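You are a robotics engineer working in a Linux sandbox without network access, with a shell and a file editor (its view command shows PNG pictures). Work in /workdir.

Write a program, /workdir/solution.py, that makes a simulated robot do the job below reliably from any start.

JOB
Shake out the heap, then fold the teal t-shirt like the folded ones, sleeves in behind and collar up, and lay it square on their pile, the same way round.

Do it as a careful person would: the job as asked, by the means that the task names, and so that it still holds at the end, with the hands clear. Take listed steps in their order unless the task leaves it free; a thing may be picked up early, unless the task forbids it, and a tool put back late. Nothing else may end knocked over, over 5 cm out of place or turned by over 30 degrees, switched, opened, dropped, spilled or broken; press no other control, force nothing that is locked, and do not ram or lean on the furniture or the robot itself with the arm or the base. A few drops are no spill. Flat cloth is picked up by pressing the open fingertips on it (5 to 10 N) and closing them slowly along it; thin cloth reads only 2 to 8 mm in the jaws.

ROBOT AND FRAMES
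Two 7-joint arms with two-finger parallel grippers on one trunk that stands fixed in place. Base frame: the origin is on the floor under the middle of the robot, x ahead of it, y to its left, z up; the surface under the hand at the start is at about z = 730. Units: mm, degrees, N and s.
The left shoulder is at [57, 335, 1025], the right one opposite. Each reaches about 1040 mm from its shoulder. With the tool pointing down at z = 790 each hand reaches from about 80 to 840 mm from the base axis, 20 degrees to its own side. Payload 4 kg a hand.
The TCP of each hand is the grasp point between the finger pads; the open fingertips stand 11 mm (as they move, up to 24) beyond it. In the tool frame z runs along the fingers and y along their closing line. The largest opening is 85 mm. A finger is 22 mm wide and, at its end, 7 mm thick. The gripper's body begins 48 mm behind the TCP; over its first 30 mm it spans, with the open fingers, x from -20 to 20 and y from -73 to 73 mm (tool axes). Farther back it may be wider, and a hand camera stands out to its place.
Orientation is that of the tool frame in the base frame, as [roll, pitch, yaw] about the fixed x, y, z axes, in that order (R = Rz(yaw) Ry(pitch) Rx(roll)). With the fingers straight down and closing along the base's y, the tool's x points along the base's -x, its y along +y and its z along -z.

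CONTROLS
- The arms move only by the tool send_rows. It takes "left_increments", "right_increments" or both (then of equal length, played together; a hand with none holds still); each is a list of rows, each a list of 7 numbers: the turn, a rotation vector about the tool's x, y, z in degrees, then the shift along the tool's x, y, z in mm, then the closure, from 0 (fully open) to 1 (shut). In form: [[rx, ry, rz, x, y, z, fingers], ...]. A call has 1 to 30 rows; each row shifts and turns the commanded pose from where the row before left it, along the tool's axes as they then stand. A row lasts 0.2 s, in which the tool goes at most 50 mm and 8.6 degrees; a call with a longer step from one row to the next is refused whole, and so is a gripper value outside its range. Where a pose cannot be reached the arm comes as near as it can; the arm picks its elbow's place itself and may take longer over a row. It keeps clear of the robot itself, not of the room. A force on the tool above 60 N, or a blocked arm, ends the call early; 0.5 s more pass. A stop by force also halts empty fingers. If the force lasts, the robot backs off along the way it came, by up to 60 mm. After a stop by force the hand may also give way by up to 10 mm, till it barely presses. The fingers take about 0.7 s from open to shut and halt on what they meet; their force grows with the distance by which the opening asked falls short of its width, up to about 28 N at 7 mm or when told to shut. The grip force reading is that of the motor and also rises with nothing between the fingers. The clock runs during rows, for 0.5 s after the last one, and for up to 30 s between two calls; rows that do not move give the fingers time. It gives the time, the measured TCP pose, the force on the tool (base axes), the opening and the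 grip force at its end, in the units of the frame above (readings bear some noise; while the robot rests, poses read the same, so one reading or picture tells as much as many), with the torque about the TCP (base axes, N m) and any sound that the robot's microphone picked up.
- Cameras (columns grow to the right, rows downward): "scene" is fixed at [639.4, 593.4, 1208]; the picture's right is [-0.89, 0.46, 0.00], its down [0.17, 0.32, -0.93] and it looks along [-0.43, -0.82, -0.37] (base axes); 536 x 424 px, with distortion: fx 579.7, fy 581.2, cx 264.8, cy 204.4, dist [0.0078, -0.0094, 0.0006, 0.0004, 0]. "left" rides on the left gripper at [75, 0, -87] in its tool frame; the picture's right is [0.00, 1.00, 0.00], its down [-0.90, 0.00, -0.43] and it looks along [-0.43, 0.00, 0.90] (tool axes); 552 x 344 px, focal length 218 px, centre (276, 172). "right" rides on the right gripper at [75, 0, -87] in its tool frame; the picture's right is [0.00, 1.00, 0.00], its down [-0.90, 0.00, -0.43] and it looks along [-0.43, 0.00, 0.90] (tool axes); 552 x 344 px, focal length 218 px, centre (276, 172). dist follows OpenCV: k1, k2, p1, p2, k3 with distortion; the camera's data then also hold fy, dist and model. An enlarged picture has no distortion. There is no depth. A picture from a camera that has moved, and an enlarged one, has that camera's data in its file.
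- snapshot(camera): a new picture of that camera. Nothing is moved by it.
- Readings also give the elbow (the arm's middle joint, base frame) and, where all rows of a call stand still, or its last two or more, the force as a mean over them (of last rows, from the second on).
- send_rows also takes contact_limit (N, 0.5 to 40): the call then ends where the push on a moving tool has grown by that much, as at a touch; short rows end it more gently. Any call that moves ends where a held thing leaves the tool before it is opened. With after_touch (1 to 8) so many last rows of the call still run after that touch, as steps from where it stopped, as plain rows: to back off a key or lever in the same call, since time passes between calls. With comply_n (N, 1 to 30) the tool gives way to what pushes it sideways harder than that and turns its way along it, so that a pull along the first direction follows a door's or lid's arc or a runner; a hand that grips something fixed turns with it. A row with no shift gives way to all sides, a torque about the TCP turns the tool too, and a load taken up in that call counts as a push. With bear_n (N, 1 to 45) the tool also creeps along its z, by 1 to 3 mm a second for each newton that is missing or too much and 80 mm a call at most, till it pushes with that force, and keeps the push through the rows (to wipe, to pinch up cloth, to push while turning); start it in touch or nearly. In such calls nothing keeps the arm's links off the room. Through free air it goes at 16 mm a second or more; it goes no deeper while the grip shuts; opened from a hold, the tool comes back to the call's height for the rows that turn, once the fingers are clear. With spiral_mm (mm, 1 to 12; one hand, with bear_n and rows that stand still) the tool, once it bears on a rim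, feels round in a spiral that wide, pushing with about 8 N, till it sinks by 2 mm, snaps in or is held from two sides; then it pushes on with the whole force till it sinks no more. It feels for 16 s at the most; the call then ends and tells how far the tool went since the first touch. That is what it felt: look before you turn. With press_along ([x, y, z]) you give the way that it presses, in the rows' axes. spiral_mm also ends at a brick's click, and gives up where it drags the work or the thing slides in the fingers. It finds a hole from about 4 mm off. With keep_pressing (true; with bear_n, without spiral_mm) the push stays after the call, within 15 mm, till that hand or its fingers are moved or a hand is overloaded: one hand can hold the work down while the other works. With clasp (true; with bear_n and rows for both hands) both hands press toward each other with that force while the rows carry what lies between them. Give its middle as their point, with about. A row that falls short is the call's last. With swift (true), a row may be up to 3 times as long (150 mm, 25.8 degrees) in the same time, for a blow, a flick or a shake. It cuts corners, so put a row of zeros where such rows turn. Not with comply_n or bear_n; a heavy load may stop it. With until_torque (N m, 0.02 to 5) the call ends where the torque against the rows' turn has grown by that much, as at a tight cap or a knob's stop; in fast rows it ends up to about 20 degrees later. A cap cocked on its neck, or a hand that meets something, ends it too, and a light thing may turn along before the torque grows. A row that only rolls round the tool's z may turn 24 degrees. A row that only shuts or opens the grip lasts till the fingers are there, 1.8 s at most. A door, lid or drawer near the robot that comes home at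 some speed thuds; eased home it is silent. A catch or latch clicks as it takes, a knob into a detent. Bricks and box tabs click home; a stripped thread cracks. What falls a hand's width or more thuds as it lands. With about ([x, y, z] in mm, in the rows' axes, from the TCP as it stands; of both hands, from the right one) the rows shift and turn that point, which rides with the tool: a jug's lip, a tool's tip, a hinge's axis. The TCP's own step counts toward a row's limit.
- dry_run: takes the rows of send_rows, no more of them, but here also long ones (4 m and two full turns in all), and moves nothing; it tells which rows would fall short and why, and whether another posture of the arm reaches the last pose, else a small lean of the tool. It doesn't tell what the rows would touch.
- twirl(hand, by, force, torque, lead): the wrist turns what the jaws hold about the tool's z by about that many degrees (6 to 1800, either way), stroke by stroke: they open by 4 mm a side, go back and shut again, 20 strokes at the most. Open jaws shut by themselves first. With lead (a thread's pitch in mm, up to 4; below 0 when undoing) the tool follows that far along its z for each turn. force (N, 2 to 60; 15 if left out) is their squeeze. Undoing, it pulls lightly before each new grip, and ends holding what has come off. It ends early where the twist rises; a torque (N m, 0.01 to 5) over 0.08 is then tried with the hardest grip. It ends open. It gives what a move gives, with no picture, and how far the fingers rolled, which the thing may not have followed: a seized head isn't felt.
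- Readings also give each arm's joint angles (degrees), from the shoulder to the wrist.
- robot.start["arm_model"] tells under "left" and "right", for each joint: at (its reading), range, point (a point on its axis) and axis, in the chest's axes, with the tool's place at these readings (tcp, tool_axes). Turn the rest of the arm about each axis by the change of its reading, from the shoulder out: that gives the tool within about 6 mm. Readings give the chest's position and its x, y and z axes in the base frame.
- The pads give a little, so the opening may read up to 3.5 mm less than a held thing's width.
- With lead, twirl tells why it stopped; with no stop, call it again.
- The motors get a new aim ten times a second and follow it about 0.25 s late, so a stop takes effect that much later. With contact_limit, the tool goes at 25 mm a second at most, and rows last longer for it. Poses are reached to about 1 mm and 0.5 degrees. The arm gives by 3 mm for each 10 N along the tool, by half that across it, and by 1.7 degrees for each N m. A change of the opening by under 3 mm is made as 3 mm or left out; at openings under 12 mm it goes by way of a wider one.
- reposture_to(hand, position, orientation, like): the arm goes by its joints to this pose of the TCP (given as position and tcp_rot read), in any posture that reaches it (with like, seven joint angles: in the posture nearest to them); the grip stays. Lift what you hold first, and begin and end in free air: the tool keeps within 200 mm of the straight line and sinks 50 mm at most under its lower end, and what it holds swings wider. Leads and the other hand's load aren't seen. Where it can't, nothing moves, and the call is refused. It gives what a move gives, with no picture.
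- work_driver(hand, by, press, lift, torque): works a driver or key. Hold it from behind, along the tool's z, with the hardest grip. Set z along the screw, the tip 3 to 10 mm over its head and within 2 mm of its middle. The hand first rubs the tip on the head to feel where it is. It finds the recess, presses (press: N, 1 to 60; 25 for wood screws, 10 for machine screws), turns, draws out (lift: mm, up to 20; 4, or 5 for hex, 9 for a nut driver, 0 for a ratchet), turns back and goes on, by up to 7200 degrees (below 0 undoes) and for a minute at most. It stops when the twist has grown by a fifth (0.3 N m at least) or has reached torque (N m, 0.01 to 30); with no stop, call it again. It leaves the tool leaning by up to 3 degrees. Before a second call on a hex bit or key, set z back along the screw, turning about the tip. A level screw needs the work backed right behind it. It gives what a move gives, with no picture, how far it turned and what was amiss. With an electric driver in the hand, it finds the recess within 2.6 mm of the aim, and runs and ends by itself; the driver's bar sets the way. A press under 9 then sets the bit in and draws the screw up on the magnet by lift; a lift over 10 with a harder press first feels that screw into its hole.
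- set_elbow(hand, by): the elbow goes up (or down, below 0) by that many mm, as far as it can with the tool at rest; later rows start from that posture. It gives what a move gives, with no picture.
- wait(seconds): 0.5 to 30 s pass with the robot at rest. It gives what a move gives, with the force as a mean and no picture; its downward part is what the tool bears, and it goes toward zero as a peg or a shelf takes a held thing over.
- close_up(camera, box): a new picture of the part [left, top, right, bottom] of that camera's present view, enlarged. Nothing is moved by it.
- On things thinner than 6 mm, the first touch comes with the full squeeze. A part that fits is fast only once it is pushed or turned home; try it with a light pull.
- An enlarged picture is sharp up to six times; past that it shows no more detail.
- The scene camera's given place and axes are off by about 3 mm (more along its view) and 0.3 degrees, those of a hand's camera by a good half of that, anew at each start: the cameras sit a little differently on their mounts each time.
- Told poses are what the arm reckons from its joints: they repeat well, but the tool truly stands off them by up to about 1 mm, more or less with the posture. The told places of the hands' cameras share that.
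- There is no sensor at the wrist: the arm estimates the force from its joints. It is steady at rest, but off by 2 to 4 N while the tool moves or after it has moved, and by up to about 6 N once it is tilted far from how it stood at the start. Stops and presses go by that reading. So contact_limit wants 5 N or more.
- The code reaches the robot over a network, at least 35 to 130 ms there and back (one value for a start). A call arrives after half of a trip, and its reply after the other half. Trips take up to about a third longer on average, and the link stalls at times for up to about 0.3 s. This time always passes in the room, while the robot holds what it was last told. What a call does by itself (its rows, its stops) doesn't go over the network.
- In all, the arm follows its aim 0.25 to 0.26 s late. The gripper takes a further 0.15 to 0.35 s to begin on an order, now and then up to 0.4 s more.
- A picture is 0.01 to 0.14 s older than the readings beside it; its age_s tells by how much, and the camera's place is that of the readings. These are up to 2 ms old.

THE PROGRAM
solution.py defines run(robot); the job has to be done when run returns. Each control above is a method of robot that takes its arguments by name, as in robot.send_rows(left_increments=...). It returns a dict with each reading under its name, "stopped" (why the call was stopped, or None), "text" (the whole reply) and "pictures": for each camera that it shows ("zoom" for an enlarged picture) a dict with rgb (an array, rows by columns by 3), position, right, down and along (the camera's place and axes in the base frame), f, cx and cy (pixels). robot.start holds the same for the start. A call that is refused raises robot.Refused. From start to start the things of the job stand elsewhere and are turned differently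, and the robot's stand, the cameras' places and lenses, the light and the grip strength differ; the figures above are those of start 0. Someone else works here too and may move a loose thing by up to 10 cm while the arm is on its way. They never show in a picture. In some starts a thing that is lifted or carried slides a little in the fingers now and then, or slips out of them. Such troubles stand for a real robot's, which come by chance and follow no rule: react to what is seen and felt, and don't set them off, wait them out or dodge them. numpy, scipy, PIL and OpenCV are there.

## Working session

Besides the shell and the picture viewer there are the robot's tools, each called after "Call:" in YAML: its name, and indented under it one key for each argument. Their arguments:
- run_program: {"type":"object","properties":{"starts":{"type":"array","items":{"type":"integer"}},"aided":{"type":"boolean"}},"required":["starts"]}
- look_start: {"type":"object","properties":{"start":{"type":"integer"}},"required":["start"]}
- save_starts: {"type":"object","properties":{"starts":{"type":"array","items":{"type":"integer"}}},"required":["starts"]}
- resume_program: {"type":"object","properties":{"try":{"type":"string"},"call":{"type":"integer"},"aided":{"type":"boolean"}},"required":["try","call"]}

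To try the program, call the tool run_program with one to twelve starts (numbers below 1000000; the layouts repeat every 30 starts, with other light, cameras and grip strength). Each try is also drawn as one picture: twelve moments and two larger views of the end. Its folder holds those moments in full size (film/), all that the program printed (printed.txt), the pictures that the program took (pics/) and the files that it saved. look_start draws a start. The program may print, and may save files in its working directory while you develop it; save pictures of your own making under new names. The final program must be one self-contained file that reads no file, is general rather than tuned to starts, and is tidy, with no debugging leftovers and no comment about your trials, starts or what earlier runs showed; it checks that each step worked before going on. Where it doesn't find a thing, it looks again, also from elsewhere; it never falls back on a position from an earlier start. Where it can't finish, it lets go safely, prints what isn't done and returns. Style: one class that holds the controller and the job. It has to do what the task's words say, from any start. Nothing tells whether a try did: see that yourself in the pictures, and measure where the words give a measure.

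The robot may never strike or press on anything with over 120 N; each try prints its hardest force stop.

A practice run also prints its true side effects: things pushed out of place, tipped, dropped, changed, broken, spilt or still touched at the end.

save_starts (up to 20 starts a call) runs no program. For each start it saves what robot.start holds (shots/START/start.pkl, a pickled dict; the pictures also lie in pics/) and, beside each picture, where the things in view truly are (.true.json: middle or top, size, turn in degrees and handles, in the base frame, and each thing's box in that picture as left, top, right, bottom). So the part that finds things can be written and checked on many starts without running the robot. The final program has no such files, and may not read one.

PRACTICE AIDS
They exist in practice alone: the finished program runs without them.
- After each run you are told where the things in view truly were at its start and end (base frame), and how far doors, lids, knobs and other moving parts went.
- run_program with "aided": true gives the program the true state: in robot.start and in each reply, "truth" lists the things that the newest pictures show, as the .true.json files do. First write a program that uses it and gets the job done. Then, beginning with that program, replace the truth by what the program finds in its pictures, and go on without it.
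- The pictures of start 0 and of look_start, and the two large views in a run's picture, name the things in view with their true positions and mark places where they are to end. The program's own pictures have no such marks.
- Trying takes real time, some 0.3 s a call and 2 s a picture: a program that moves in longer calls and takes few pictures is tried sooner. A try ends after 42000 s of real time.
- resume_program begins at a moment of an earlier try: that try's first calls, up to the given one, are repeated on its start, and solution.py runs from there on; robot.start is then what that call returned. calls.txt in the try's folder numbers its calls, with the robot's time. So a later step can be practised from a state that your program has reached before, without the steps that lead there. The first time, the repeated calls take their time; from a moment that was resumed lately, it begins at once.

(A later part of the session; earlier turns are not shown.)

```bash
cd /workdir; cat src/var.py src/dev.py; cat sim/two.py sim/go.py sim/free.py; cat tmp/ed.py tmp/sh.py
```

```text
class Var(ShirtFolder):
    VARIANT = "D"

    def fold_in_half(self):
        if self.VARIANT[0] == "A":
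            return super().fold_in_half()
        shape = outline(-HALF_WIDTH, HALF_WIDTH)
        self.placement = self.refine(self.distance, shape, self.placement)[0]
        gaps, beyond = self.misfit(shape)
        if (np.abs(gaps) < 25).mean() < 0.8 or beyond > 45:
            return self.fold_second_side()
        axis = self.placement[1]
        line = heading(axis) + 90
        crease = CREASE + (14 if self.VARIANT[0] == "B" else 0)
        grips = {hand: self.grip_near(hand, self.on_shirt(HEM.real + 1j * SIDE[hand] * (HALF_WIDTH - 24)), line + 90 + (30 if hand == LEFT else 0)) for hand in HANDS}
        ends = {hand: place + axis * (2 * dot(self.on_shirt(crease) - place, axis) - 14) for hand, (place, _) in grips.items()}
        middle, span = sum(place for place, _ in grips.values()) / 2, abs(grips[LEFT][0] - grips[RIGHT][0])
        end, line = sum(ends.values()) / 2, 90 + wrap(heading(grips[LEFT][0] - grips[RIGHT][0]) - 90, 360)
        self.pinch(grips, line, [(end, line, span)])
        span -= JAW - 16
        self.glide(*(self.pair(middle + (end - middle) * (1 - np.cos(angle)) / 2, line, span, TABLE + TOUCH + 26 * angle / np.pi + 140 * np.sin(angle))
                     for angle in np.linspace(0, np.pi, 9)[1:]), speed=300)
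        self.release(12 * axis)
        return self.lay_on_pile

    def lay_on_pile(self):
        if self.VARIANT == "Adrag":
            return super().lay_on_pile()
        shape = outline(-HALF_WIDTH, HALF_WIDTH, CREASE)
        self.placement = self.refine(self.distance, shape, self.placement)[0]
        gaps, beyond = self.misfit(shape)
        axis, (origin, way) = self.placement[1], self.pile
        line, final = heading(axis * np.sign(axis.imag)) - 90, heading(way) + 90
        along = 235 if self.VARIANT == "B" else CREASE - 20
        grips = {hand: self.grip_near(hand, self.on_shirt(along) + toward(line) * SIDE[hand] * (HALF_WIDTH - 30), line) for hand in HANDS}
        middle, span = (grips[LEFT][0] + grips[RIGHT][0]) / 2, abs(grips[LEFT][0] - grips[RIGHT][0]) + 4
        inward = -axis if self.VARIANT == "B" else axis
        if self.VARIANT == "B":
            first, last, drop = origin + way * (CREASE - 5), origin + way * 232, 310
        else:
            first, last, drop = origin + way * (COLLAR.real + 15), origin + way * (CREASE + 12), 335
        self.pinch(grips, line, [(first, final, span), (last, final, span)])
        top = PILE_TOP + TOUCH + drop + 25
        self.glide(self.pair(middle + 40 * inward, line, span, TABLE + 150), self.pair(middle + 150 * inward, line, span, top - 100), self.pair(middle + 250 * inward, line, span, top), speed=300)
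        start = middle + 250 * inward
        self.glide(*(self.pair(start + share * (first - start), line + share * (final - line), span, top) for share in np.linspace(0, 1, 7)[1:]), speed=200)
        self.pause(3)
        self.glide(self.pair(first + (last - first) * 0.5, final, span, PILE_TOP + TOUCH + drop * 0.62), self.pair(first + (last - first) * 0.9, final, span, PILE_TOP + TOUCH + 62), self.pair(last, final, span, PILE_TOP + TOUCH + 16), speed=200)
        self.release()
        self.placement = self.pile
        return self.check_pile


class Dev(Var):
    folder = "."

    def __init__(self, robot):
        import time
        self.t0, self.count, self.truth = time.time(), 0, None
        self.file = open(self.folder + "/log.txt", "a")
        super().__init__(robot)
        for name in ("lay_by_diagonal", "hang_and_trail", "hang_and_lay", "fold_over", "fold_by_hanging", "shake_out", "fold_first_side",
                     "fold_second_side", "fold_in_half", "lay_on_pile", "check_pile", "put_down", "pinch", "lay_by_corners"):
            if hasattr(self, name):
                setattr(self, name, self.traced(name, getattr(self, name)))

    def log(self, *a):
        import time
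        print(f"[{time.time() - self.t0:5.0f} c{self.state['clock']:6.1f}]", *a, file=self.file, flush=True)

    def report(self, *a):
        r, v = self.state, lambda x: ",".join(f"{k:.0f}" for k in x)
        self.log(*a, *[f"| {h[0]} {v(r[h + '_position'])} e{v(self.position(h) - self.aim[h][:3])} F{v(r[h + '_wrist_force'])} w{r[h + '_grip_width']} g{r[h + '_finger_force']:.0f} q{v(r[h + '_joint angles'])} el{v(r[h + '_elbow'] - self.joints(h, self.aim[h])[2])}" for h in HANDS])
        for line in r["text"].split("\n"):
            if line.strip() and not line.startswith(("left_", "right_", "chest", "clock")) and "allow" not in line:
                self.log("     !!", line)

    def reposture(self, *a, **k):
        super().reposture(*a, **k)
        self.report("went", a[0])

    def traced(self, name, method):
        def call(*a, **k):
            import re
            self.log(">>", name, re.sub(r"np\.\w+|\.\d+", "", str(a)) if a else "")
            try:
                return method(*a, **k)
            except Exception as error:
                self.log("XX", name, repr(error))
                raise
        return call

    def send(self, *a, **k):
        rows = len(self.queue)
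        try:
            super().send(*a, **k)
        finally:
            if rows: self.report(f"sent {rows}", *k)

    def look(self, *a, **k):
        super().look(*a, **k)
        self.count += 1
        self.fresh = True
        self.dump()

    def misfit(self, shape):
        gaps, beyond = super().misfit(shape)
        self.log(f"   misfit {np.round(self.placement[0])} {heading(self.placement[1]):.0f} within12 {(np.abs(gaps) < 12).mean():.2f} within25 {(np.abs(gaps) < 25).mean():.2f} max {gaps.max():.0f} beyond {beyond:.0f} up {self.face_up()}")
        self.dump(self.on_shirt(shape[0]))
        return gaps, beyond

    def pinch(self, grips, *a):
        for hand, (place, yaw) in grips.items():
            for pad in (0.5j * JAW, -0.5j * JAW):
                ends = [tuple(int(v) for v in cell(place + (pad + e) * toward(yaw))[::-1]) for e in (11, -11)]
                cv2.line(self.image, *ends, (0, 0, 255) if hand == RIGHT else (255, 80, 0), 2)
        self.write()
        super().pinch(grips, *a)

    def dump(self, points=(), z=TABLE + 3):
        total, weight = 0, 1e-6
        clear = cv2.fillPoly(np.ones((344, 552), np.float32), [FINGERS_IN_VIEW, FINGERS_IN_VIEW * [-1, 1] + [552, 0]], 0)
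        for p in self.pictures:
            rays = np.dstack([GRID.real, GRID.imag, np.full(GRID.shape, z)]) - p["position"]
            depth = np.maximum(rays @ p["along"], 1)
            px = np.float32(np.dstack([p[c] - 0.5 + p["f"] * (rays @ p[a]) / depth for c, a in (("cx", "right"), ("cy", "down"))]))
            w = (cv2.remap(clear, px, None, cv2.INTER_LINEAR) > 0.99) * (600 / np.linalg.norm(rays, axis=2)) ** 30
            rgb = cv2.remap(np.float32(p["rgb"]), px, None, cv2.INTER_CUBIC)
            total, weight = total + w[..., None] * rgb * 225 / np.percentile(rgb, 80, axis=(0, 1)), weight + w[..., None]
        self.image = np.ascontiguousarray(np.clip(total / weight, 0, 255).astype(np.uint8)[:, :, ::-1])
        for row, column in cell(np.asarray(points, complex)).T:
            if 0 <= row < GRID.shape[0] - 1 and 0 <= column < GRID.shape[1] - 1:
                self.image[int(row + 0.5), int(column + 0.5)] = (0, 0, 255)
        self.write()

    def write(self):
        cv2.imwrite(f"{self.folder}/dbg_{self.count:02d}.png", self.image[::-1, ::-1])


def run(robot):
    Dev(robot).work()
from go import *
def prep(r,s):
    r.lay_flat(np.array([565,-45])+r.rs.uniform(-15,15,2),88+r.rs.uniform(-4,4),r.n%2==0); s.lay_heap_out=s.fold_first_side; G['MOST_STEPS']=int(os.environ.get('STEPS',5)); s.work()
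    cv2.imwrite(f'/workdir/tmp/sim/{r.n}/dbg_99.png',r.view([r.pile[0]+450,r.pile[1]-450,1200],[*r.pile[:2],770],800,665,445))
for n,v,b in eval(sys.argv[1]):
    G['Var'].VARIANT=v; print(v,b,end=' '); episode(n,film=True,prep=prep,heap=False,cloth=dict(bend=b))
import sys, os, shutil, time, traceback
os.environ['OMP_NUM_THREADS']=os.environ['OPENBLAS_NUM_THREADS']='1'
from robot import *
cv2.setNumThreads(1)
G={}; exec(compile(open('/workdir/src/main.py').read(),'/workdir/src/main.py','exec'),G); exec(compile(open('/workdir/src/var.py').read(),'var','exec'),G); exec(compile(open('/workdir/src/dev.py').read(),'dev','exec'),G)
def episode(n,film=False,prep=None,top=1,**kw):
    d=f'/workdir/tmp/sim/{n}'; shutil.rmtree(d,ignore_errors=True); os.makedirs(d); G['Dev'].folder=d
    r=Robot(n,out=film or None,**kw); s=G['Dev'](r); t=time.time(); note=r.note; r.note=lambda m:(s.log('   ##',m),r.warn.append(m))
    def few(f):
        def call(*a):
            keep,r.layers=r.layers,top
            try: return f(*a)
            finally: r.layers=keep
        return call
    s.lay_by_diagonal=few(s.lay_by_diagonal); s.lay_by_corners=few(s.lay_by_corners)
    try: (prep or (lambda r,s:s.work()))(r,s)
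    except Exception: traceback.print_exc()
    print(n,r.judge(),f'{time.time()-t:.0f}s',[w[:60] for w in r.warn][:6],flush=True)
    if film: r.save_film(d+'/film.png')
    return r,s
if __name__=='__main__':
    for n in eval(sys.argv[1]): episode(n,**eval(sys.argv[2] if len(sys.argv)>2 else '{}'))
# cloth experiments with free-flying grippers (no arm limits)
from robot import *
exec(open('/workdir/src/a_base.py').read())
class Free(Robot):
    def scene(s,skip=None):
        c=s.c; V=[c.x]; col=[]
        for h in HANDS:
            p,R=s.p[h],s.R[h]; w=s.w[h]/2; e=ext(s.w[h])
            for k in(-1,1): V.append(box(p,R,(-11,11),(k*w,k*(w+7)),(e-70,e))); col.append((30,30,30))
            V.append(box(p,R,(-25,25),(-35,35),(-140,-46))); col.append((60,60,60))
        return np.vstack(V),np.vstack([c.T]+[BOX+len(c.uv)+8*i for i in range(len(col))]),np.array(col,float)
    def frame(s):
        im=s.view([1500,-500,1600],[480,150,780],400,320,220); cv2.putText(im,f'{s.t:.1f}',(2,12),0,.4,(0,255,255),1); s.film.append(im)
    def top(s): return s.view([480,150,2300],[500,150,730],620,480,300)
    def run(s,f,T):
        "f(t) -> list of (x,y,z,yaw,tx,ty) for both hands"
        for t in np.linspace(0,1,int(T/TICK)):
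            s.tick({h:(np.array(q[:3],float),(Rot.from_rotvec([q[5],-q[4],0],degrees=True)*Rot.from_euler('xz',[180,q[3]],degrees=True)).as_matrix()) for h,q in zip(HANDS,f(t))})
    def go(s,Q,T,ease=True):
        A=s.Q; Q=np.array(Q,float); s.run(lambda t:A+(Q-A)*((1-np.cos(np.pi*t))/2 if ease else t),T); s.Q=Q
    def pinch(s,pts,yaw,jaw=45,floor=730):
        s.Q=np.array([[*p,floor+27,yaw,0,0] for p in pts],float)
        for h,q in zip(HANDS,s.Q): s.p[h]=q[:3].copy(); s.w[h]=jaw; s.g[h]=1-jaw/85; s.push[h]=8; s.tried[h]=False
        s.go(s.Q,.06)
        for w in np.linspace(jaw,0,8):
            for h in HANDS: s.g[h]=1-w/85
            s.go(s.Q,.1)
        for h in HANDS: s.push[h]=0
    def release(s):
        s.go(s.Q,.3)
        for h in HANDS: s.g[h]=.5
        s.go(s.Q,.4); s.go(s.Q+[0,0,150,0,0,0],.5)
        for h in HANDS: s.p[h]=np.array([0,0,1500.])
        s.wait(1)
    def at(s,u,v): return s.where(np.array([u,v],float))[:2]
    def fold(s,P,T,h=.6,jaw=45,tilt=0,zend=45,time=2.):
        P,T=np.array(P),np.array(T); d=unit(T[0]-P[0]); s.pinch(P,heading(d)+90,jaw); y=s.Q[0,3]
        f=lambda t:[[*(p+(q-p)*(1-np.cos(np.pi*t))/2),757+(zend-27)*t+np.sin(np.pi*t)*h*np.linalg.norm(q-p)/2,y,*(-d*tilt*t)] for p,q in zip(P,T)]
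        s.run(f,time); s.Q=np.array(f(1)); s.release()
def strip(n,collar=90,**kw):
    r=Free(n,heap=False,out=None,**kw); r.lay_flat(np.array([430,-110-40*np.sign(-collar)]),collar,False)
    for sg in(1,-1):
        a,b=r.at(sg*220,-345),r.at(sg*322,108); x2=430+np.sign(a[0]-430)*143; m=lambda p:np.array([2*x2-p[0],p[1]])
        r.fold([a,b],[m(a),m(b)],jaw=36)
    return r
def sheet(ims,name,cols):
    ims=ims+[ims[0]*0]*(-len(ims)%cols); cv2.imwrite(name,np.vstack([np.hstack(ims[i:i+cols]) for i in range(0,len(ims),cols)]))
class Ed:
    def __init__(s,p): s.p=p; s.t=open(p).read()
    def rep(s,a,b):
        assert s.t.count(a)>=1,a
        s.t=s.t.replace(a,b); s.save()
    def between(s,a,b,new):
        i=s.t.index(a); j=s.t.index(b,i) if b else len(s.t); s.t=s.t[:i]+new+s.t[j:]; s.save()
    def save(s): open(s.p,'w').write(s.t)
m=Ed('/workdir/src/main.py'); d=Ed('/workdir/src/dev.py')
import sys,glob,cv2,numpy as np
sys.path.insert(0,'/workdir')
from tile import tile
# sh.py pattern ids cols [first:last]
pat,ids,cols=sys.argv[1],eval(sys.argv[2]),int(sys.argv[3]); sl=sys.argv[4] if len(sys.argv)>4 else f'-{cols}:'
ims=[]
for n in ids:
    fs=eval(f"sorted(glob.glob(pat%n+'/dbg_*.png'))[{sl}]")
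    row=[]
    for f in fs:
        im=cv2.imread(f)[20:-25,20:]; im=cv2.resize(im,None,fx=min(1,1900/cols/im.shape[1]),fy=min(1,1900/cols/im.shape[1]),interpolation=cv2.INTER_AREA); cv2.putText(im,f'{n}:{f[-6:-4]}',(3,14),0,.5,(0,255,255),1); row.append(im)
    ims+=row+([row[0]*0]*(-len(row)%cols) if row and len(sys.argv)<6 else [])
tile(ims,'/workdir/tmp/a.png',cols)
```

```bash
cd /workdir; cat sim/robot.py; cat sim/cloth.py
```

```text
import pickle, json, sys, os, time, numpy as np, cv2
from scipy.spatial.transform import Rotation as Rot
sys.path.insert(0,'/workdir')
from kin import Arm
from cloth import Cloth, outline
HANDS=('left','right'); TICK=0.02
class Refused(Exception): pass
PILES={int(k):v for k,v in json.load(open('/workdir/sim/piles.json')).items()}; PILES[9]=[480,520,-20]
ext=lambda w:24.5-13.5*(w/85)**2.5
BOX=np.array([[0,1,3],[0,3,2],[4,6,7],[4,7,5],[0,4,5],[0,5,1],[2,3,7],[2,7,6],[0,2,6],[0,6,4],[1,5,7],[1,7,3]])
def box(p,R,x,y,z): return np.array([[a,b,c] for a in x for b in y for c in z])@R.T+p
def limb(a,b,r):
    z=(b-a)/np.linalg.norm(b-a); x=np.cross(z,[.3,.5,.8]); x/=np.linalg.norm(x)
    return box(a,np.stack([x,np.cross(z,x),z],1),(-r,r),(-r,r),(0,np.linalg.norm(b-a)))
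def segdist(a,b,c,d):
    t=np.linspace(0,1,9)[:,None]; return np.linalg.norm((a+t*(b-a))[:,None]-(c+t*(d-c))[None],axis=2).min()
def emblem(im,u,v):
    for r,col,o in((69,(250,190,50),0),(58,(240,130,50),2),(40,(205,60,70),8),(20,(215,205,205),16)): cv2.circle(im,(u,v+o),r,col,-1)
    for k in range(-80,80,18): cv2.rectangle(im,(u+k,v-112),(u+k+9,v-90),(190,190,195),-1)
class Robot:
    Refused=Refused
    def __init__(s,n,layers=None,cloth=None,slip=0.,shove=False,heap=True,out=None):
        s.rs=rs=np.random.RandomState(n); s.n=n; s.out=out; s.layers=layers; s.slip=slip; s.shove=shove
        st=pickle.load(open(f'/workdir/shots/{n%30}/start.pkl','rb')); s.arm={h:Arm(h) for h in HANDS}
        s.q={h:np.array(st[h+'_joint angles']) for h in HANDS}; s.p={}; s.R={}
        for h in HANDS:
            s.q[h]=s.arm[h].ik(s.q[h],np.array(st[h+'_position']),Rot.from_euler('xyz',st[h+'_tcp_rot'],degrees=True).as_matrix())[0]
            s.p[h],s.R[h]=s.arm[h].fk(s.q[h])[:2]
        s.w={h:85. for h in HANDS}; s.g={h:0. for h in HANDS}; s.hold={h:None for h in HANDS}; s.push={h:0. for h in HANDS}; s.tried={h:False for h in HANDS}
        s.t=0; s.awake=0; s.quiet=0; s.warn=[]; s.film=[]; s.calls=0
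        s.c=c=Cloth(**(cloth or {})); s.pile=np.array(PILES[n%30],float); c.set_pile(s.pile[:2],s.pile[2])
        s.tex=[np.full((800,800,3),(46,88,88),np.uint8) for _ in range(2)]; emblem(s.tex[0],400,400+35)
        s.ptex=np.zeros((400,400,3),np.uint8); o=np.array([(0,-179),(136,-179),(136,143),(84,161),(70,173),(40,156),(0,150)])
        cv2.fillPoly(s.ptex,[np.vstack([o,o[::-1]*[-1,1]])+200],(78,50,112)); emblem(s.ptex,200,200-65)
        s.cast={h:np.array([1+rs.uniform(-.08,.2),1,1+rs.uniform(-.15,.08)])*rs.uniform(.8,1.2) for h in HANDS}
        s.err={h:(rs.randn(3)*1.0,Rot.from_rotvec(rs.randn(3)*0.1,degrees=True).as_matrix()) for h in HANDS}
        if heap: s.make_heap()
        s.start=s.reply(); s.start['arm_model']=st['arm_model']; s.start['pictures']={}
    def make_heap(s):
        c=s.c; rs=s.rs; f=f'/workdir/sim/heaps/{s.n%24}.npy'
        if not os.path.exists(f):
            r=np.random.RandomState(s.n%24); R=Rot.from_euler('xz',[180*r.randint(2),r.uniform(0,360)],degrees=True)
            k=r.randint(len(c.uv)); c.set(R.apply(np.c_[c.uv-c.uv[k],np.zeros(len(c.uv))])+[500,0,1600]); c.set_pile([5000,0],0); c.pin([k])
            for _ in range(150): c.advance(24,c.x[[k]])
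            ph=r.uniform(0,6)
            for t in np.linspace(0,1,130): c.advance(24,np.array([[500+90*t*np.cos(ph+9*t),90*t*np.sin(ph+9*t),1600-770*t]]))
            c.pin([])
            for _ in range(80): c.advance(24)
            os.makedirs(os.path.dirname(f),exist_ok=True); np.save(f,c.x); c.set_pile(s.pile[:2],s.pile[2])
        x=np.load(f); x[:,:2]-=x[:,:2].mean(0); x=Rot.from_euler('z',rs.uniform(0,6.3)).apply(x)+[440,10,0]; c.set(x); s.quiet=99
    def lay_flat(s,centre,angle,face_up):
        c=s.c; a=np.radians(angle); v=np.array([np.cos(a),np.sin(a)]); u=np.array([v[1],-v[0]])*(1 if face_up else -1)
        c.set(np.c_[centre+c.uv[:,:1]*u+c.uv[:,1:]*v,np.full(len(c.uv),732.)])
    def where(s,uv):
        c=s.c; k=np.argsort(np.linalg.norm(c.uv-uv,axis=1))[:4]; A=np.c_[c.uv[k]-uv,np.ones(4)]
        return np.linalg.lstsq(A,c.x[k],rcond=None)[0][2]
    def hits(s,p):
        c=s.c; x=c.x; a,b,d=(x[c.T[:,i],:2]-p[:2] for i in range(3)); cr=lambda u,v:u[:,0]*v[:,1]-u[:,1]*v[:,0]
        w=np.stack([cr(b,d),cr(d,a),cr(a,b)],1); w/=w.sum(1,keepdims=True)+1e-9; k=np.where((w>=0).all(1))[0]
        z=(x[c.T[k],2]*w[k]).sum(1); uv=(c.uv[c.T[k]]*w[k][...,None]).sum(1); o=np.argsort(-z); return z[o],uv[o]
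    def ground(s,p):
        a=np.radians(s.pile[2]); d=p[:2]-s.pile[:2]
        return 768. if abs(d@[np.cos(a),np.sin(a)])<176 and abs(d@[-np.sin(a),np.cos(a)])<139 else 730.
    def tips(s,h,p,R): return [p+R@[0,k*(s.w[h]/2+3.5),ext(s.w[h])] for k in(-1,1)]
    def depth(s,h,p,R):
        if p[2]>850: return -99.
        if s.hold[h]: return max(s.ground(t)+s.hold[h]['floor']-t[2] for t in s.tips(h,p,R))
        return max(s.ground(t)+min(16,2.2*(s.hits(t)[0]<t[2]+60).sum())-t[2] for t in s.tips(h,p,R))
    def repin(s): s.c.pin(np.concatenate([g['idx'] for g in s.hold.values() if g]+[np.zeros(0,int)]))
    def grab(s,h):
        c=s.c; p,R,w=s.p[h],s.R[h],s.w[h]; tips=s.tips(h,p,R); m=(tips[0]+tips[1])/2; s.tried[h]=True
        if s.push[h]<1.0 and m[2]<s.ground(m)+25: s.note(f'{h} closes without pressing')
        if abs(tips[0][2]-tips[1][2])>4: s.note(f'{h} tips not level {tips[0][2]-tips[1][2]:.0f}')
        y=R[:,1]*[1,1,0]; y/=np.linalg.norm(y); F=np.stack([np.cross(y,[0,0,1]),y,[0,0,1]],1); L=(c.x-m)@F
        ok=(np.abs(L[:,0])<14)&(np.abs(L[:,1])<w/2+8)&(L[:,2]<70)&(L[:,2]>(-22 if s.push[h]>=1 else 0))
        if s.layers:
            uv=np.vstack([s.hits(t)[1][:s.layers] for t in(m,*tips)])
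            ok&=np.linalg.norm(c.uv[:,None]-uv[None],axis=2).min(1)<w/2+22 if len(uv) else False
        if not any(len(s.hits(t)[0]) for t in (m*.3+tips[0]*.7,m*.3+tips[1]*.7,*tips)): ok[:]=False
        for g in s.hold.values():
            if g: ok[g['idx']]=False
        idx=np.where(ok)[0]
        if len(idx):
            n=max(1,len(s.hits(m)[0])); s.hold[h]=dict(idx=idx,L=L[idx],F=R.T@F,w0=w,end=min(4+1.5*n,14.),floor=min(2.2*n,9),base=s.ground(m)-m[2]+2); s.repin()
            if s.out: print(f'      ({h} took uv',sorted({tuple(int(a) for a in (v/40).round()*40) for v in c.uv[idx]})[:6],')')
    def targets(s):
        out=[]
        for h,g in s.hold.items():
            if not g: continue
            L=g['L'].copy(); half=g['w0']/2+4; t=np.clip((g['w0']-s.w[h])/(g['w0']-g['end']),0,1); k=1-t*(1-6.5/half)
            a=np.abs(L[:,1]); y=np.sign(L[:,1])*(np.minimum(a,half)*k+np.maximum(a-half,0)); up=np.maximum(half-a,0)*np.sqrt(1-k*k)*.85
            hgt=L[:,2]-g['base']; L[:,1]=y+np.sign(L[:,1])*t*np.minimum(hgt,20)*.35; L[:,2]+=up-t*np.maximum(hgt-14,0)*.4
            p,R=s.p[h],s.R[h]; out.append(p+R[:,2]*ext(s.w[h])+L@(R@g['F']).T)
        return np.vstack(out) if out else None
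    def tick(s,goal):
        c=s.c; k=0; x=c.x; lo,hi=x.min(0)-60,x.max(0)+60
        for h in HANDS:
            if h in goal:
                p,R=goal[h]; s.p[h]=s.p[h]+(p-s.p[h])*.2; s.R[h]=R
            want=85*(1-s.g[h]); g=s.hold[h]; want=max(want,g['end'] if g else 0); d=np.clip(want-s.w[h],-120*TICK,120*TICK)
            if d<-.05 and not g and not s.tried[h] and s.p[h][2]<s.ground(s.p[h])+50 and s.depth(h,s.p[h],s.R[h])>-4: s.grab(h)
            if d>.05 or s.p[h][2]>830: s.tried[h]=False
            s.w[h]+=d
            if g and d>0 and s.w[h]>g['end']+(7 if s.push[h]<1 else g['w0']-g['end']-2): s.hold[h]=None; s.repin(); s.quiet=0
            if g and s.slip and s.p[h][2]>900 and s.rs.rand()<s.slip*TICK: s.hold[h]=None; s.repin(); s.quiet=0; s.tried[h]=True; s.lost=True; s.note(h+' SLIP')
            if (s.p[h]>lo-[80,80,300]).all() and (s.p[h]<hi+[80,80,0]).all():
                z=s.R[h][:,2]; c.CA[k,:3]=s.p[h]-z*75-c.Z0; c.CB[k,:3]=-z*220; c.CR[k]=40; k+=1
        c.N[5]=k
        if any(s.hold.values()): s.quiet=0
        if s.quiet<25:
            v=c.advance(27,s.targets()); s.awake+=TICK
            s.quiet=s.quiet+1 if v<40 or np.abs(c.x-x).mean()<0.04 else s.quiet+0.15
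        s.t+=TICK
        if s.out and s.quiet<25 and int(s.t/TICK)%30==0: s.frame()
    def note(s,m):
        m=f'{s.t:.0f}s {m}'; s.warn.append(m)
        if s.out: print('   !!',m)
    def force(s,h):
        f=s.c.force(s.hold[h]['idx'])*.6 if s.hold[h] else np.zeros(3); return f+[0,0,s.push[h]]
    def reply(s,stopped=None):
        r=dict(stopped=stopped,text='clock',clock=round(s.t,1),pictures={})
        for h,a in s.arm.items():
            P=a.fk(s.q[h])[2]; r[h+'_position']=s.p[h].round(1).tolist(); r[h+'_tcp_rot']=Rot.from_matrix(s.R[h]).as_euler('xyz',degrees=True).round(1).tolist()
            r[h+'_wrist_force']=(s.force(h)+s.rs.randn(3)*1.2).round(1).tolist(); r[h+'_grip_width']=round(s.w[h],1); r[h+'_finger_force']=20. if s.hold[h] else 0.
            r[h+'_joint angles']=s.q[h].round(1).tolist(); r[h+'_elbow']=P[3].round(1).tolist()
        return r
    def check(s,seen):
        body={}
        def say(key,m):
            if key not in seen: seen.add(key); s.note(m)
        for h in HANDS:
            p,R,P,_=s.arm[h].fk(s.q[h]); z=R[:,2]; cam=p+R@[75,0,-95]
            body[h]=[(P[1],P[3],48,'upper'),(P[3],P[5],48,'fore'),(P[5],p-z*110,45,'wrist'),(p-z*70+R[:,1]*35,p-z*70-R[:,1]*35,28,'grip'),(p-z*50,p+z*15,14+s.w[h]/2,'finger'),(cam+R[:,1]*35,cam-R[:,1]*35,22,'cam')]
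            for a,b,r,name in body[h]:
                if min(a[1],b[1])-r<-490 or max(a[0],b[0])+r>1000: say(h+'wall',f'{h} {name} WALL {a.round()} {b.round()}')
                if name!='finger' and min(a[2]-s.ground(a),b[2]-s.ground(b))-r<0: say(h+'table',f'{h} {name} TABLE {a.round()} {b.round()}')
                if segdist(a,b,np.array([570,-115,1800.]),np.array([570,300,1800.]))<r+30: say(h+'lamp',f'{h} {name} LAMP')
            for a,b,r,name in body[h][2:]:
                if segdist(a,b,P[1]*[1,1,0]+[0,0,760],P[1])<r+52 or segdist(a,b,np.array([40,0,760.]),np.array([40,0,1800.]))<r+30: say(h+'base',f'{h} {name} BASE')
        for a,b,r,n1 in body['left']:
            for c,d,q,n2 in body['right']:
                if np.linalg.norm(a+b-c-d)<900 and segdist(a,b,c,d)<r+q+10: say('self',f'SELF left {n1} right {n2} {segdist(a,b,c,d)-r-q:.0f} at {s.p["left"].round()} {s.p["right"].round()}')
    def send_rows(s,left_increments=None,right_increments=None,swift=False,bear_n=None,contact_limit=None,**other):
        assert not other and not(swift and bear_n),other
        rows={h:r for h,r in(('left',left_increments),('right',right_increments)) if r}; n={len(r) for r in rows.values()}; assert len(n)==1; n=n.pop(); assert n<=30
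        m=3 if swift else 1
        for r in sum(rows.values(),[]):
            if np.linalg.norm(r[3:6])>50*m or np.linalg.norm(r[:3])>(24 if np.hypot(r[0],r[1])<.01 and not swift else 8.6*m) or not 0<=r[6]<=1: raise Refused(str(r))
        s.calls+=1
        if s.shove and s.rs.rand()<.15 and not any(s.hold.values()) and s.t<20:
            s.shove=False; d=s.rs.uniform(-70,70,2); s.c.set(s.c.x+[*d,0]); s.note(f'SHOVE {d.round()}')
        cmd={h:(s.p[h].copy(),s.R[h].copy()) for h in rows}; creep={h:0. for h in rows}; seen=set(); stopped=None; s.lost=False
        f0={h:s.force(h) for h in rows}; goal={}; late={h:[s.g[h]]*12 for h in rows}
        for i in range(n+1):
            nxt={}; ticks=10 if i<n else 32
            for h in rows:
                p,R=cmd[h]; r=rows[h][i] if i<n else [0]*6+[rows[h][-1][6] if not stopped else late[h][-1]]
                pt,Rt=p+R@r[3:6],R@Rot.from_rotvec(r[:3],degrees=True).as_matrix(); q0=s.q[h]
                s.q[h],e,er,P=s.arm[h].ik(q0,pt,Rt,14); nxt[h]=(pt,Rt,r)
                if e>3 or er>1.5:
                    if h+'short' not in seen: seen.add(h+'short'); s.note(f'{h} SHORT {e:.0f} {er:.0f} at {pt.round()} q {s.q[h].round()}')
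                    pt,Rt=s.arm[h].fk(s.q[h])[:2]
                nxt[h]+=(pt,Rt); ticks=max(ticks,int(np.abs(s.q[h]-q0).max()/(130 if swift else 70)/TICK))
                if contact_limit: ticks=max(ticks,int(np.linalg.norm(r[3:6])/25/TICK))
            s.check(seen); a0={h:goal.get(h,(s.p[h],s.R[h])) if i==0 else last[h] for h in rows}; last={h:nxt[h][3:] for h in rows}
            rv={h:Rot.from_matrix(a0[h][1].T@last[h][1]).as_rotvec() for h in rows}
            for k in range(ticks):
                u=(k+1)/ticks
                for h in rows:
                    R=a0[h][1]@cv2.Rodrigues(rv[h]*u)[0]; p=a0[h][0]+(last[h][0]-a0[h][0])*u+R[:,2]*creep[h]; d=s.depth(h,p,R)
                    s.push[h]=max(0,d*3.3); goal[h]=(p+[0,0,max(d,0)],R)
                    if bear_n: creep[h]=min(80,creep[h]+(bear_n-s.push[h])*2*TICK)
                    late[h].append(nxt[h][2][6]); s.g[h]=late[h].pop(0)
                s.tick(goal)
                if not stopped:
                    if s.lost: stopped='what was held has left the hand'
                    elif max(s.push.values())>60: stopped='force'; s.note(f'FORCE {s.push}')
                    elif contact_limit and k%3==0 and any(np.linalg.norm(s.force(h)-f0[h])>contact_limit for h in rows): stopped='contact'
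                    if stopped: break
            if max(s.push.values())>25 and 'push' not in seen: seen.add('push'); s.note(f'push {s.push}')
            if stopped:
                for h in rows: s.q[h]=s.arm[h].ik(s.q[h],*goal[h],8)[0]
                for _ in range(30): s.tick(goal)
                break
            cmd={h:nxt[h][:2] for h in rows}
        for h in rows:
            s.p[h]=goal[h][0]; s.push[h]=min(s.push[h],10)
        return s.reply(stopped)
    def wait(s,seconds):
        for _ in range(int(seconds/TICK)): s.tick({})
        return s.reply()
    def reposture_to(s,hand,position,orientation,like):
        a=s.arm[hand]; R=Rot.from_euler('xyz',orientation,degrees=True).as_matrix(); q0=s.q[hand]
        q1,e,er,P=a.ik(np.clip(like,*a.rng.T),np.array(position,float),R,60)
        if e>2 or er>1: s.note(f'{hand} REPOSTURE refused {np.round(position)} {np.round(like)}'); raise Refused('no posture')
        keep=s.warn; note=s.note; got=[]; s.note=got.append; s.q[hand]=q1; s.check(set()); s.note=note
        if any('SELF' in m or 'BASE' in m for m in got): s.q[hand]=q0; s.note('REPOSTURE refused '+got[0]); raise Refused('it found no way there; nothing moved')
        s.calls+=1; seen={'self'}
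        for u in np.linspace(0,1,12):
            s.q[hand]=q0+(q1-q0)*u; s.p[hand],s.R[hand]=a.fk(s.q[hand])[:2]; s.check(seen)
            for _ in range(4): s.tick({})
        s.t+=5; return s.reply()
    def set_elbow(s,hand,by):
        a=s.arm[hand]; q=s.q[hand]; z0=a.fk(q)[2][3,2]
        for _ in range(120):
            p,R,P,J=a.jac(q); nl=np.linalg.svd(J)[2][-1]; dz=a.fk(q+nl)[2][3,2]-P[3,2]
            if abs(dz)<.1 or abs(P[3,2]-z0)>abs(by): break
            q=a.ik(q+nl*np.sign(dz*by),s.p[hand],s.R[hand],4)[0]
        s.q[hand]=q; return s.wait(1.5)
    def scene(s,skip=None):
        c=s.c; V=[c.x]; col=[]; a=np.radians(s.pile[2])
        def add(v,k): V.append(v); col.append(k)
< truncated lines 213-246 >
...f snapshot(s,camera): return dict(pictures={camera:s.shoot(camera,s.camera(camera),2)})
    def close_up(s,camera,box):
        cam=s.camera(camera); k=min(552/(box[2]-box[0]),344/(box[3]-box[1])); cam.update(f=cam['f']*k,cx=(276-box[0])*k,cy=(172-box[1])*k)
        return dict(pictures={'zoom':s.shoot(camera,cam,1)})
    def view(s,pos,at,f,w,h):
        a=np.array(at,float)-pos; a/=np.linalg.norm(a); r=np.cross(a,[0.02,0,1]); r/=np.linalg.norm(r)
        return (s.render(dict(position=np.array(pos,float),along=a,right=r,down=np.cross(a,r),f=f,cx=w/2,cy=h/2),w,h)*1.3).clip(0,255).astype('u1')[:,:,::-1].copy()
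    def frame(s):
        im=s.view([1900,-700,1700],[480,70,960],380,240,210); cv2.putText(im,f'{s.t:.1f}',(2,12),0,.4,(0,255,255),1); s.film.append(im)
    def judge(s):
        c=s.c; x=c.x; a=np.radians(s.pile[2]); U=np.array([[np.cos(a),np.sin(a)],[-np.sin(a),np.cos(a)]]); L=(x[:,:2]-s.pile[:2])@U.T
        lo,hi=L.min(0),L.max(0); neck=(s.where([0,240])[:2]-s.pile[:2])@U.T; edges=np.array([lo[0]+179,hi[0]-173,lo[1]+136,hi[1]-136])
        z,uv=s.hits(s.where([0,35])); c.f['normals'](); front=(np.abs(c.uv[:,0])<110)&(c.uv[:,1]>-30); up=c.NR[front,2].mean()
        top=np.mean([np.linalg.norm(s.hits(x[k]+1e-3)[1][:1]-c.uv[k])<15 for k in np.where(front&(np.arange(len(x))>=c.nb))[0]])
        m=np.zeros((600,600),'u1')
        for t in c.T: cv2.fillConvexPoly(m,(L[t]+300).astype('i4'),1)
        side=lambda k:np.array([np.where(r)[0][[0,-1]] for r in k if r.any()] or [[0,0]])
        e=side(m[int(lo[1])+330:int(hi[1])+270])[:,0]; f=side(m.T[int(lo[0])+325:int(hi[0])+255]); wob=max(np.ptp(e),*np.ptp(f,axis=0))
        ok=np.abs(edges).max()<22 and abs(edges[1]-edges[0])<22 and abs(edges[3]-edges[2])<22 and abs(neck[1])<20 and neck[0]>100 and up>.9 and top>.97 and wob<=20 and not any(s.hold.values())
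        return dict(ok=bool(ok),edges=edges.round().tolist(),neck=neck.round().tolist(),up=round(float(up),2),top=round(float(top),2),wob=int(wob),zmax=int(x[:,2].max()),t=int(s.t),awake=int(s.awake),calls=s.calls)
    def save_film(s,name,first=0,last=None,cols=8,step=1):
        f=s.film[first:last:step]; f=f+[f[0]*0]*(-len(f)%cols); cv2.imwrite(name,np.vstack([np.hstack(f[i:i+cols]) for i in range(0,len(f),cols)]))
if __name__=='__main__':
    for n in range(int(sys.argv[1]),24,2): Robot(n)
import numpy as np, cv2
from scipy.spatial import Delaunay
from jit import Jit
# flat pattern: u sideways, v toward the collar, origin on the axis at armpit height
HALF=[(0,-360),(230,-360),(230,0),(279,-7),(345,116),(174,222),(136,250),(84,268),(70,282),(40,264),(0,258)]
def outline(half=HALF):
    h=np.array(half,float); return np.vstack([h,h[-2:0:-1]*[-1,1]])
def mesh(d=20,half=HALF):
    o=outline(half); pts=[]
    for a,b in zip(o,np.roll(o,-1,0)):
        n=max(1,round(np.linalg.norm(b-a)/d)); pts+=[a+(b-a)*k/n for k in range(n)]
    nb=len(pts); c=o.astype('f4'); rs=np.random.RandomState(1)
    for r,v in enumerate(np.arange(-400,320,d*.866)):
        for u in np.arange(-400+r%2*d/2,400,d):
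            if cv2.pointPolygonTest(c,(u,v),True)>d*.55: pts.append(np.array([u,v])+rs.randn(2)*1.5)
    P=np.array(pts)
    for it in range(3):
        T=Delaunay(P).simplices; T=T[[cv2.pointPolygonTest(c,tuple(P[t].mean(0)),True)>1 for t in T]]
        if it<2:
            S=np.zeros_like(P); N=np.zeros(len(P))
            for i in range(3):
                for k in (1,2): np.add.at(S,T[:,i],P[T[:,(i+k)%3]]); np.add.at(N,T[:,i],1)
            P[nb:]+=0.4*((S/N[:,None])[nb:]-P[nb:])
    a,b=P[T[:,1]]-P[T[:,0]],P[T[:,2]]-P[T[:,0]]; f=a[:,0]*b[:,1]-a[:,1]*b[:,0]<0; T[f]=T[f][:,::-1]
    return P,T,nb
def spread(items,n):
    rs=np.random.RandomState(0); left=list(rs.permutation(len(items))); out=[]
    while left:
        used=np.zeros(n,bool); rest=[]
        for k in left:
            if used[items[k]].any(): rest.append(k)
            else: used[items[k]]=True; out.append(k)
        left=rest
    return np.array(out)
SOLVE='''
        k=c<<2
        a=CI[k]; b=CI[k+1]; e=CI[k+2]; f=CI[k+3]; w=CW[c]; n=CN[c]
        r=P[a]*X(w)+P[b]*Y(w)+P[e]*Z(w)+P[f]*W(w)
        pen=W(n)-dot(r,n)
        if pen>0:
            n=n*vec(1,1,1,0)
            t=r-(Q[a]*X(w)+Q[b]*Y(w)+Q[e]*Z(w)+Q[f]*W(w))
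            vn=dot(t,n); t=t-n*vn
            pen=min(pen,max(min(pen*0.06,0.12)-vn,0.0))
            d=n*pen-t*min(0.8,G[3]*pen/sqrt(dot(t,t)+1e-14))
            w=CM[c]
            P[a]+=d*X(w); P[b]+=d*Y(w); P[e]+=d*Z(w); P[f]+=d*W(w)
'''
ADD='''
            k=nc<<2
            CI[k]=a; CI[k+1]=b; CI[k+2]=e; CI[k+3]=f; CW[nc]=w; CN[nc]=vec(X(n),Y(n),Z(n),h)
            m=w*vec(IM[a],IM[b],IM[e],IM[f]); q=m*w
            CM[nc]=m/(X(q)+Y(q)+Z(q)+W(q)+0.05)
            if nc<39000: nc+=1
'''
def grid(n,C):
    return f'''
    for i in range(4097): GS[i]=0
    for i in range({n}):
        p={C}[i]*CELL
        c=(int(X(p))+int(Y(p))*37+int(Z(p))*701)&4095
        GC[i]=c; GS[c]+=1
    for i in range(4096): GS[i+1]+=GS[i]
    for i in range({n}):
        c=GC[i]; GS[c]-=1; GL[GS[c]]=i; GP[GS[c]]={C}[i]
'''
SRC='''
def broad():
    for i in range(NT): TC[i]=(P[TA[i]]+P[TB[i]]+P[TD[i]])*0.333333
    for i in range(NE): EC[i]=(P[EA[i]]+P[EB[i]])*0.5
    for i in range(NV): PB[i]=P[i]
'''+grid('NT','TC')+'''
    n=0
    for i in range(NV):
        x=P[i]; p=x*CELL; c0=int(X(p))+int(Y(p))*37+int(Z(p))*701
        for o in range(27):
            c=(c0+OFF[o])&4095
            for k in range(GS[c],GS[c+1]):
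                d=GP[k]-x; dd=dot(d,d)
                if dd<RT2:
                    t=GL[k]; d=TC0[t]-P0[i]
                    if dd<0.6*dot(d,d) and dot(d,d)>320.0 and n<59000:
                        VA[n]=i; VB[n]=t; n+=1
    N[0]=n
'''+grid('NE','EC')+'''
    n=0
    for i in range(NE):
        x=EC[i]; p=x*CELL; c0=int(X(p))+int(Y(p))*37+int(Z(p))*701
        for o in range(14):
            c=(c0+OFF[o])&4095
            for k in range(GS[c],GS[c+1]):
                d=GP[k]-x; dd=dot(d,d)
                if dd<RE2:
                    t=GL[k]; d=EC0[t]-EC0[i]
                    if dd<0.6*dot(d,d) and dot(d,d)>700.0 and n<159000 and (o>0 or t>i):
                        u=P[EB[i]]-P[EA[i]]; v=P[EB[t]]-P[EA[t]]; r=P[EA[i]]-P[EA[t]]
                        aa=dot(u,u); bb=dot(u,v); cc=dot(v,v); ur=dot(u,r); vr=dot(v,r)
                        s=min(max((bb*vr-cc*ur)/(aa*cc-bb*bb+1.0),0.0),1.0)
                        z=min(max((bb*s+vr)/cc,0.0),1.0); s=min(max((bb*z-ur)/aa,0.0),1.0)
                        d=r+u*s-v*z
                        if dot(d,d)<RD2:
                            UA[n]=i; UB[n]=t; n+=1
    N[1]=n
def narrow():
    nc=0
    h=H
    N[9]+=1; now=N[9]
    for i in range(N[0]):
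        a=VA[i]; t=VB[i]; b=TA[t]; e=TB[t]; f=TD[t]
        u=P[e]-P[b]; v=P[f]-P[b]; r=P[a]-P[b]; fn=cross(u,v); nn=1.0/(dot(fn,fn)+1e-3); q=cross(fn,r)*nn
        s=dot(q,v); z=-dot(q,u); ins=0
        if s<-0.35 or z<-0.35 or s+z>1.35: continue
        if s<0.0:
            s=0.0; z=min(max(dot(r,v)/dot(v,v),0.0),1.0)
        elif z<0.0:
            z=0.0; s=min(max(dot(r,u)/dot(u,u),0.0),1.0)
        elif s+z>1.0:
            q=v-u; z=min(max(dot(r-u,q)/dot(q,q),0.0),1.0); s=1.0-z
        else: ins=1
        n=r-u*s-v*z; d=dot(n,n)
        if d<(H+1.3)*(H+1.3):
            n=n/sqrt(d+1e-9); sg=1; k=a*NT+t
            if dot(n,fn)<0.0: sg=-1
            if ins==1 and MV[k]*sg==1-now:
                sg=-sg; n=-n
            MV[k]=now*sg; w=vec(1,s+z-1.0,-s,-z)
'''+ADD+'''
    h=HE
    for i in range(N[1]):
        a=EA[UA[i]]; b=EB[UA[i]]; e=EA[UB[i]]; f=EB[UB[i]]
        u=P[b]-P[a]; v=P[f]-P[e]; r=P[a]-P[e]
        aa=dot(u,u); bb=dot(u,v); cc=dot(v,v); ur=dot(u,r); vr=dot(v,r); den=aa*cc-bb*bb+1.0
        s=(bb*vr-cc*ur)/den; z=(bb*s+vr)/cc
        if s<0.0 or s>1.0 or z<0.0 or z>1.0 or den<0.01*aa*cc: continue
        n=r+u*s-v*z; d=dot(n,n)
        if d<(HE+0.9)*(HE+0.9):
            fn=cross(u,v); fn=fn/sqrt(dot(fn,fn)); sg=1; k=UA[i]*NE+UB[i]
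            if UA[i]>UB[i]: k=UB[i]*NE+UA[i]
            if dot(n,fn)<0.0: sg=-1
            if ME[k]*sg==1-now: sg=-sg
            ME[k]=now*sg; n=fn*float(sg); w=vec(1.0-s,s,z-1.0,-z)
'''+ADD+'''
    N[2]=nc
def normals():
    for i in range(NV): NR[i]=vec(0,0,0,0)
    for i in range(NT):
        a=TA[i]; b=TB[i]; c=TD[i]; n=cross(P[b]-P[a],P[c]-P[a]); NR[a]+=n; NR[b]+=n; NR[c]+=n
    for i in range(NV): NR[i]=NR[i]/sqrt(dot(NR[i],NR[i])+1e-6)
def step():
  for it in range(N[3]):
    for i in range(NE):
        a=EA[i]; b=EB[i]; d=(D[a]-D[b])*G[4]; D[a]-=d; D[b]+=d
    for i in range(NV):
        v=D[i]; n=NR[i]; vn=dot(v,n)
        Q[i]=P[i]; P[i]+=v*G[0]-n*(vn*(G[1]+G[2]*abs(vn)))+GV[0]
    for i in range(N[4]):
        a=PI[i]; P[a]=Q[a]+PD[i]
    for i in range(NB):
        k=i<<2
        a=BI[k]; b=BI[k+1]; e=BI[k+2]; f=BI[k+3]; w=BW[i]
        r=P[a]*X(w)+P[b]*Y(w)+P[e]*Z(w)+P[f]*W(w)
        w=BM[i]
        P[a]-=r*X(w); P[b]-=r*Y(w); P[e]-=r*Z(w); P[f]-=r*W(w)
    for i in range(NE):
        a=EA[i]; b=EB[i]; w=EW[i]; d=P[a]-P[b]
        s=1.0-X(w)/sqrt(dot(d,d)+1e-6)
        d=d*max(s,s*G[7])
        P[a]-=d*Y(w); P[b]+=d*Z(w)
    for c in range(N[2]):'''+SOLVE+'''
    for k in range(N[5]):
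        c0=CA[k]; u=CB[k]; rr=CR[k]; iu=1.0/dot(u,u)
        for i in range(NV):
            r=P[i]-c0; r=r-u*min(max(dot(r,u)*iu,0.0),1.0); dd=dot(r,r)
            if dd<rr*rr: P[i]+=r*(IM[i]*min(rr/sqrt(dd+1.0)-1.0,0.03))
    far=vec(0,0,0,0); fast=far
    for i in range(NV):
        p=P[i]
        if Z(p)<40.0 and IM[i]>0.0:
            r=p-GV[1]; a1=dot(r,GV[2]); a2=dot(r,GV[3])
            q=max(vec(abs(a1),abs(a2),Z(p),0)-GV[4],0.0); dd=dot(q,q)
            if dd<225.0:
                dd=sqrt(dd)+1e-4; pen=15.0-dd
                n=(GV[2]*(X(q)*a1/(abs(a1)+1e-6))+GV[3]*(Y(q)*a2/(abs(a2)+1e-6))+vec(0,0,Z(q)+1e-4,0))/dd
                t=p-Q[i]; t=t-n*dot(t,n)
                p=p+n*pen-t*min(1.0,G[6]*pen/sqrt(dot(t,t)+1e-14))
            pen=2.0-Z(p)
            if pen>0.0:
                t=(p-Q[i])*vec(1,1,0,0)
                p=p+vec(0,0,pen,0)-t*min(1.0,G[5]*pen/sqrt(dot(t,t)+1e-14))
        p=max(p,GV[5]); P[i]=p; D[i]=p-Q[i]
        far=max(far,abs(p-PB[i])); fast=max(fast,abs(D[i]))
    GV[6]=far; GV[7]=fast
def raster():
    for i in range(N[6]*N[7]): ZB[i]=0.0; ID[i]=-1
    for t in range(N[8]):
        a=RV[RA[t]]; b=RV[RB[t]]; c=RV[RC[t]]
        if Z(a)<=0.0 or Z(b)<=0.0 or Z(c)<=0.0: continue
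        lo=max(min(min(a,b),c),0.0); hi=min(max(max(a,b),c),vec(float(N[6]-1),float(N[7]-1),0,0))
        ar=Z(cross(b-a,c-a))
        if abs(ar)<1e-6: continue
        ar=1.0/ar; xs=vec(X(a),X(b),X(c),0); ys=vec(Y(a),Y(b),Y(c),0); zs=vec(Z(a),Z(b),Z(c),0)
        for y in range(int(Y(lo)),int(Y(hi))+1):
            for x in range(int(X(lo)),int(X(hi))+1):
                w=cross(xs-float(x),ys-float(y))*ar
                if (less(w,-1e-4)&7)==0:
                    z=dot(w,zs); k=y*N[6]+x
                    if z>ZB[k]: ZB[k]=z; ID[k]=t; BY[k]=w*zs/z
'''
class Cloth:
    DT=0.00075; Z0=np.array([500,0,730.])
    def __init__(s,bend=17.,mu=0.5,mu_table=0.45,mu_pile=0.6,k=900.,half=HALF):
        s.uv,s.T,s.nb=mesh(20,half); uv,T=s.uv,s.T; nv=len(uv); ed={}
        for t in T:
            for i in range(3): ed.setdefault(tuple(sorted((t[i],t[(i+1)%3]))),[]).append(t[(i+2)%3])
        E=np.array(list(ed)); s.E=E=E[spread(E,nv)]
        B=np.array([[*e,*o] for e,o in ed.items() if len(o)==2]); s.B=B=B[spread(B,nv)]
        cr=lambda a,b:np.abs(a[:,0]*b[:,1]-a[:,1]*b[:,0]); cot=lambda a,b:(a*b).sum(1)/cr(a,b)
        x0,x1,x2,x3=uv[B.T]; e=x1-x0
        c1,c2,c3,c4=cot(e,x2-x0),cot(e,x3-x0),cot(-e,x2-x1),cot(-e,x3-x1); A=(cr(e,x2-x0)+cr(e,x3-x0))/2
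        K=np.stack([c3+c4,c1+c2,-c1-c3,-c2-c4],1)/np.sqrt(A)[:,None]
        area=cr(uv[T[:,1]]-uv[T[:,0]],uv[T[:,2]]-uv[T[:,0]]).sum()/2; s.area=area
        z=(uv[:,0]*.8+uv[:,1]*.6)**2/2; K*=np.sqrt(area/((K*z[B]).sum(1)**2).sum())
        s.m=0.15/nv; s.K=K; s.kb=0.15*9810/area*bend**3*s.DT**2/s.m; s.k=k; s.ae=s.m/(k*s.DT**2)
        s.L=np.linalg.norm(uv[E[:,0]]-uv[E[:,1]],axis=1)
        s.j=j=Jit(128<<20); j.consts=dict(NV=nv,NT=len(T),NE=len(E),NB=len(B),H=4.0,HE=2.6,CELL=1/25.,RT2=21.**2,RE2=25.**2,RD2=8.5**2)
        def arr(names,kind,n):
            for m in names.split(): setattr(s,m,j.array(m,kind,n))
        arr('P Q D P0 PB NR PD','v',nv); arr('IM','f',nv); arr('PI','i',nv); arr('TC TC0','v',len(T)); arr('TA TB TD','i',len(T))
        arr('EC EC0 EW GP','v',len(E)); arr('EA EB GC GL','i',len(E)); arr('BI','i',4*len(B)); arr('BW BM','v',len(B)); arr('GS','i',4100); arr('OFF N','i',32)
        arr('VA VB','i',60000); arr('VS G','f',60000); arr('UA UB CI','i',160000); arr('MV','i',nv*len(T)); arr('ME','i',len(E)**2); s.N[9]=5; arr('CW CN CM','v',40000); arr('GV CA CB','v',16); arr('CR','f',16)
        arr('RV','v',9000); arr('RA RB RC','i',12000); arr('ZB','f',800000); arr('ID','i',800000); arr('BY','v',800000)
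        s.P0[:,:2]=uv; s.TA[:],s.TB[:],s.TD[:]=T.T; s.EA[:],s.EB[:]=E.T; s.BI[:]=B.ravel(); s.BW[:]=K
        s.TC0[:]=s.P0[T].mean(1); s.EC0[:]=s.P0[E].mean(1)
        off=sorted(a+37*b+701*c for a in(-1,0,1) for b in(-1,0,1) for c in(-1,0,1)); s.OFF[:27]=off[13:]+off[:13]
        dt=s.DT; s.G[:8]=[1-0.8*dt,2.5*dt,1.5e-3,mu,0.012,mu_table,mu_pile,0.25]; s.GV[0]=[0,0,-9810*dt*dt,0]; s.GV[5]=[-1e4,-497,-1e4,0]
        s.f=j.compile(SRC); s.pin([]); s.set_pile([5000,0],0); s.count=0
    def set_pile(s,c,yaw):
        a=np.radians(yaw); s.GV[1]=[c[0]-500,c[1],0,0]; s.GV[2]=[np.cos(a),np.sin(a),0,0]; s.GV[3]=[-np.sin(a),np.cos(a),0,0]; s.GV[4]=[175-13,138-13,23,0]
    @property
    def x(s): return s.P[:,:3]+s.Z0
    def set(s,x): s.P[:,:3]=x-s.Z0; s.D[:]=0; s.f['broad']()
    def pin(s,idx):
        s.IM[:]=1; s.IM[idx]=0; s.N[4]=len(idx); s.PI[:len(idx)]=idx; s.PD[:]=0; s.idx=np.array(idx,int)
        w=s.IM[s.E]; s.EW[:,0]=s.L; s.EW[:,1:3]=w/(w.sum(1)+s.ae)[:,None]
        m=s.K*s.IM[s.B]; s.BM[:]=m/((m*s.K).sum(1)+1/s.kb)[:,None]
    def advance(s,steps,target=None):
        f=s.f
        if target is not None: s.PD[:len(s.idx),:3]=(target-s.Z0-s.P[s.idx,:3])/steps
        s.N[3]=3; f['normals']()
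        for _ in range(steps//3):
            if s.GV[6].max()>3.5: f['broad'](); s.count+=1
            f['narrow'](); f['step']()
        return s.GV[7].max()/s.DT
    def force(s,idx):
        x=s.P[:,:3]; d=x[s.E[:,1]]-x[s.E[:,0]]; l=np.linalg.norm(d,axis=1); t=(s.k*np.maximum(l-s.L,0)/l)[:,None]*d/1000
        m=np.zeros(len(x)); m[idx]=1
        return (t*(m[s.E[:,0]]-m[s.E[:,1]])[:,None]).sum(0)
    def raster(s,V,T,cam,w,h):
        d=V-cam['position']; z=d@cam['along']; zz=np.where(z>8,z,np.inf)
        s.RV[:len(V),:3]=np.stack([cam['cx']+cam['f']*(d@cam['right'])/zz-.5,cam['cy']+cam['f']*(d@cam['down'])/zz-.5,1/zz],1)
        n=len(T); s.RA[:n],s.RB[:n],s.RC[:n]=T.T; s.N[6:9]=w,h,n; s.f['raster']()
        return s.ID[:w*h].reshape(h,w),s.BY[:w*h,:3].reshape(h,w,3),s.ZB[:w*h].reshape(h,w)
```

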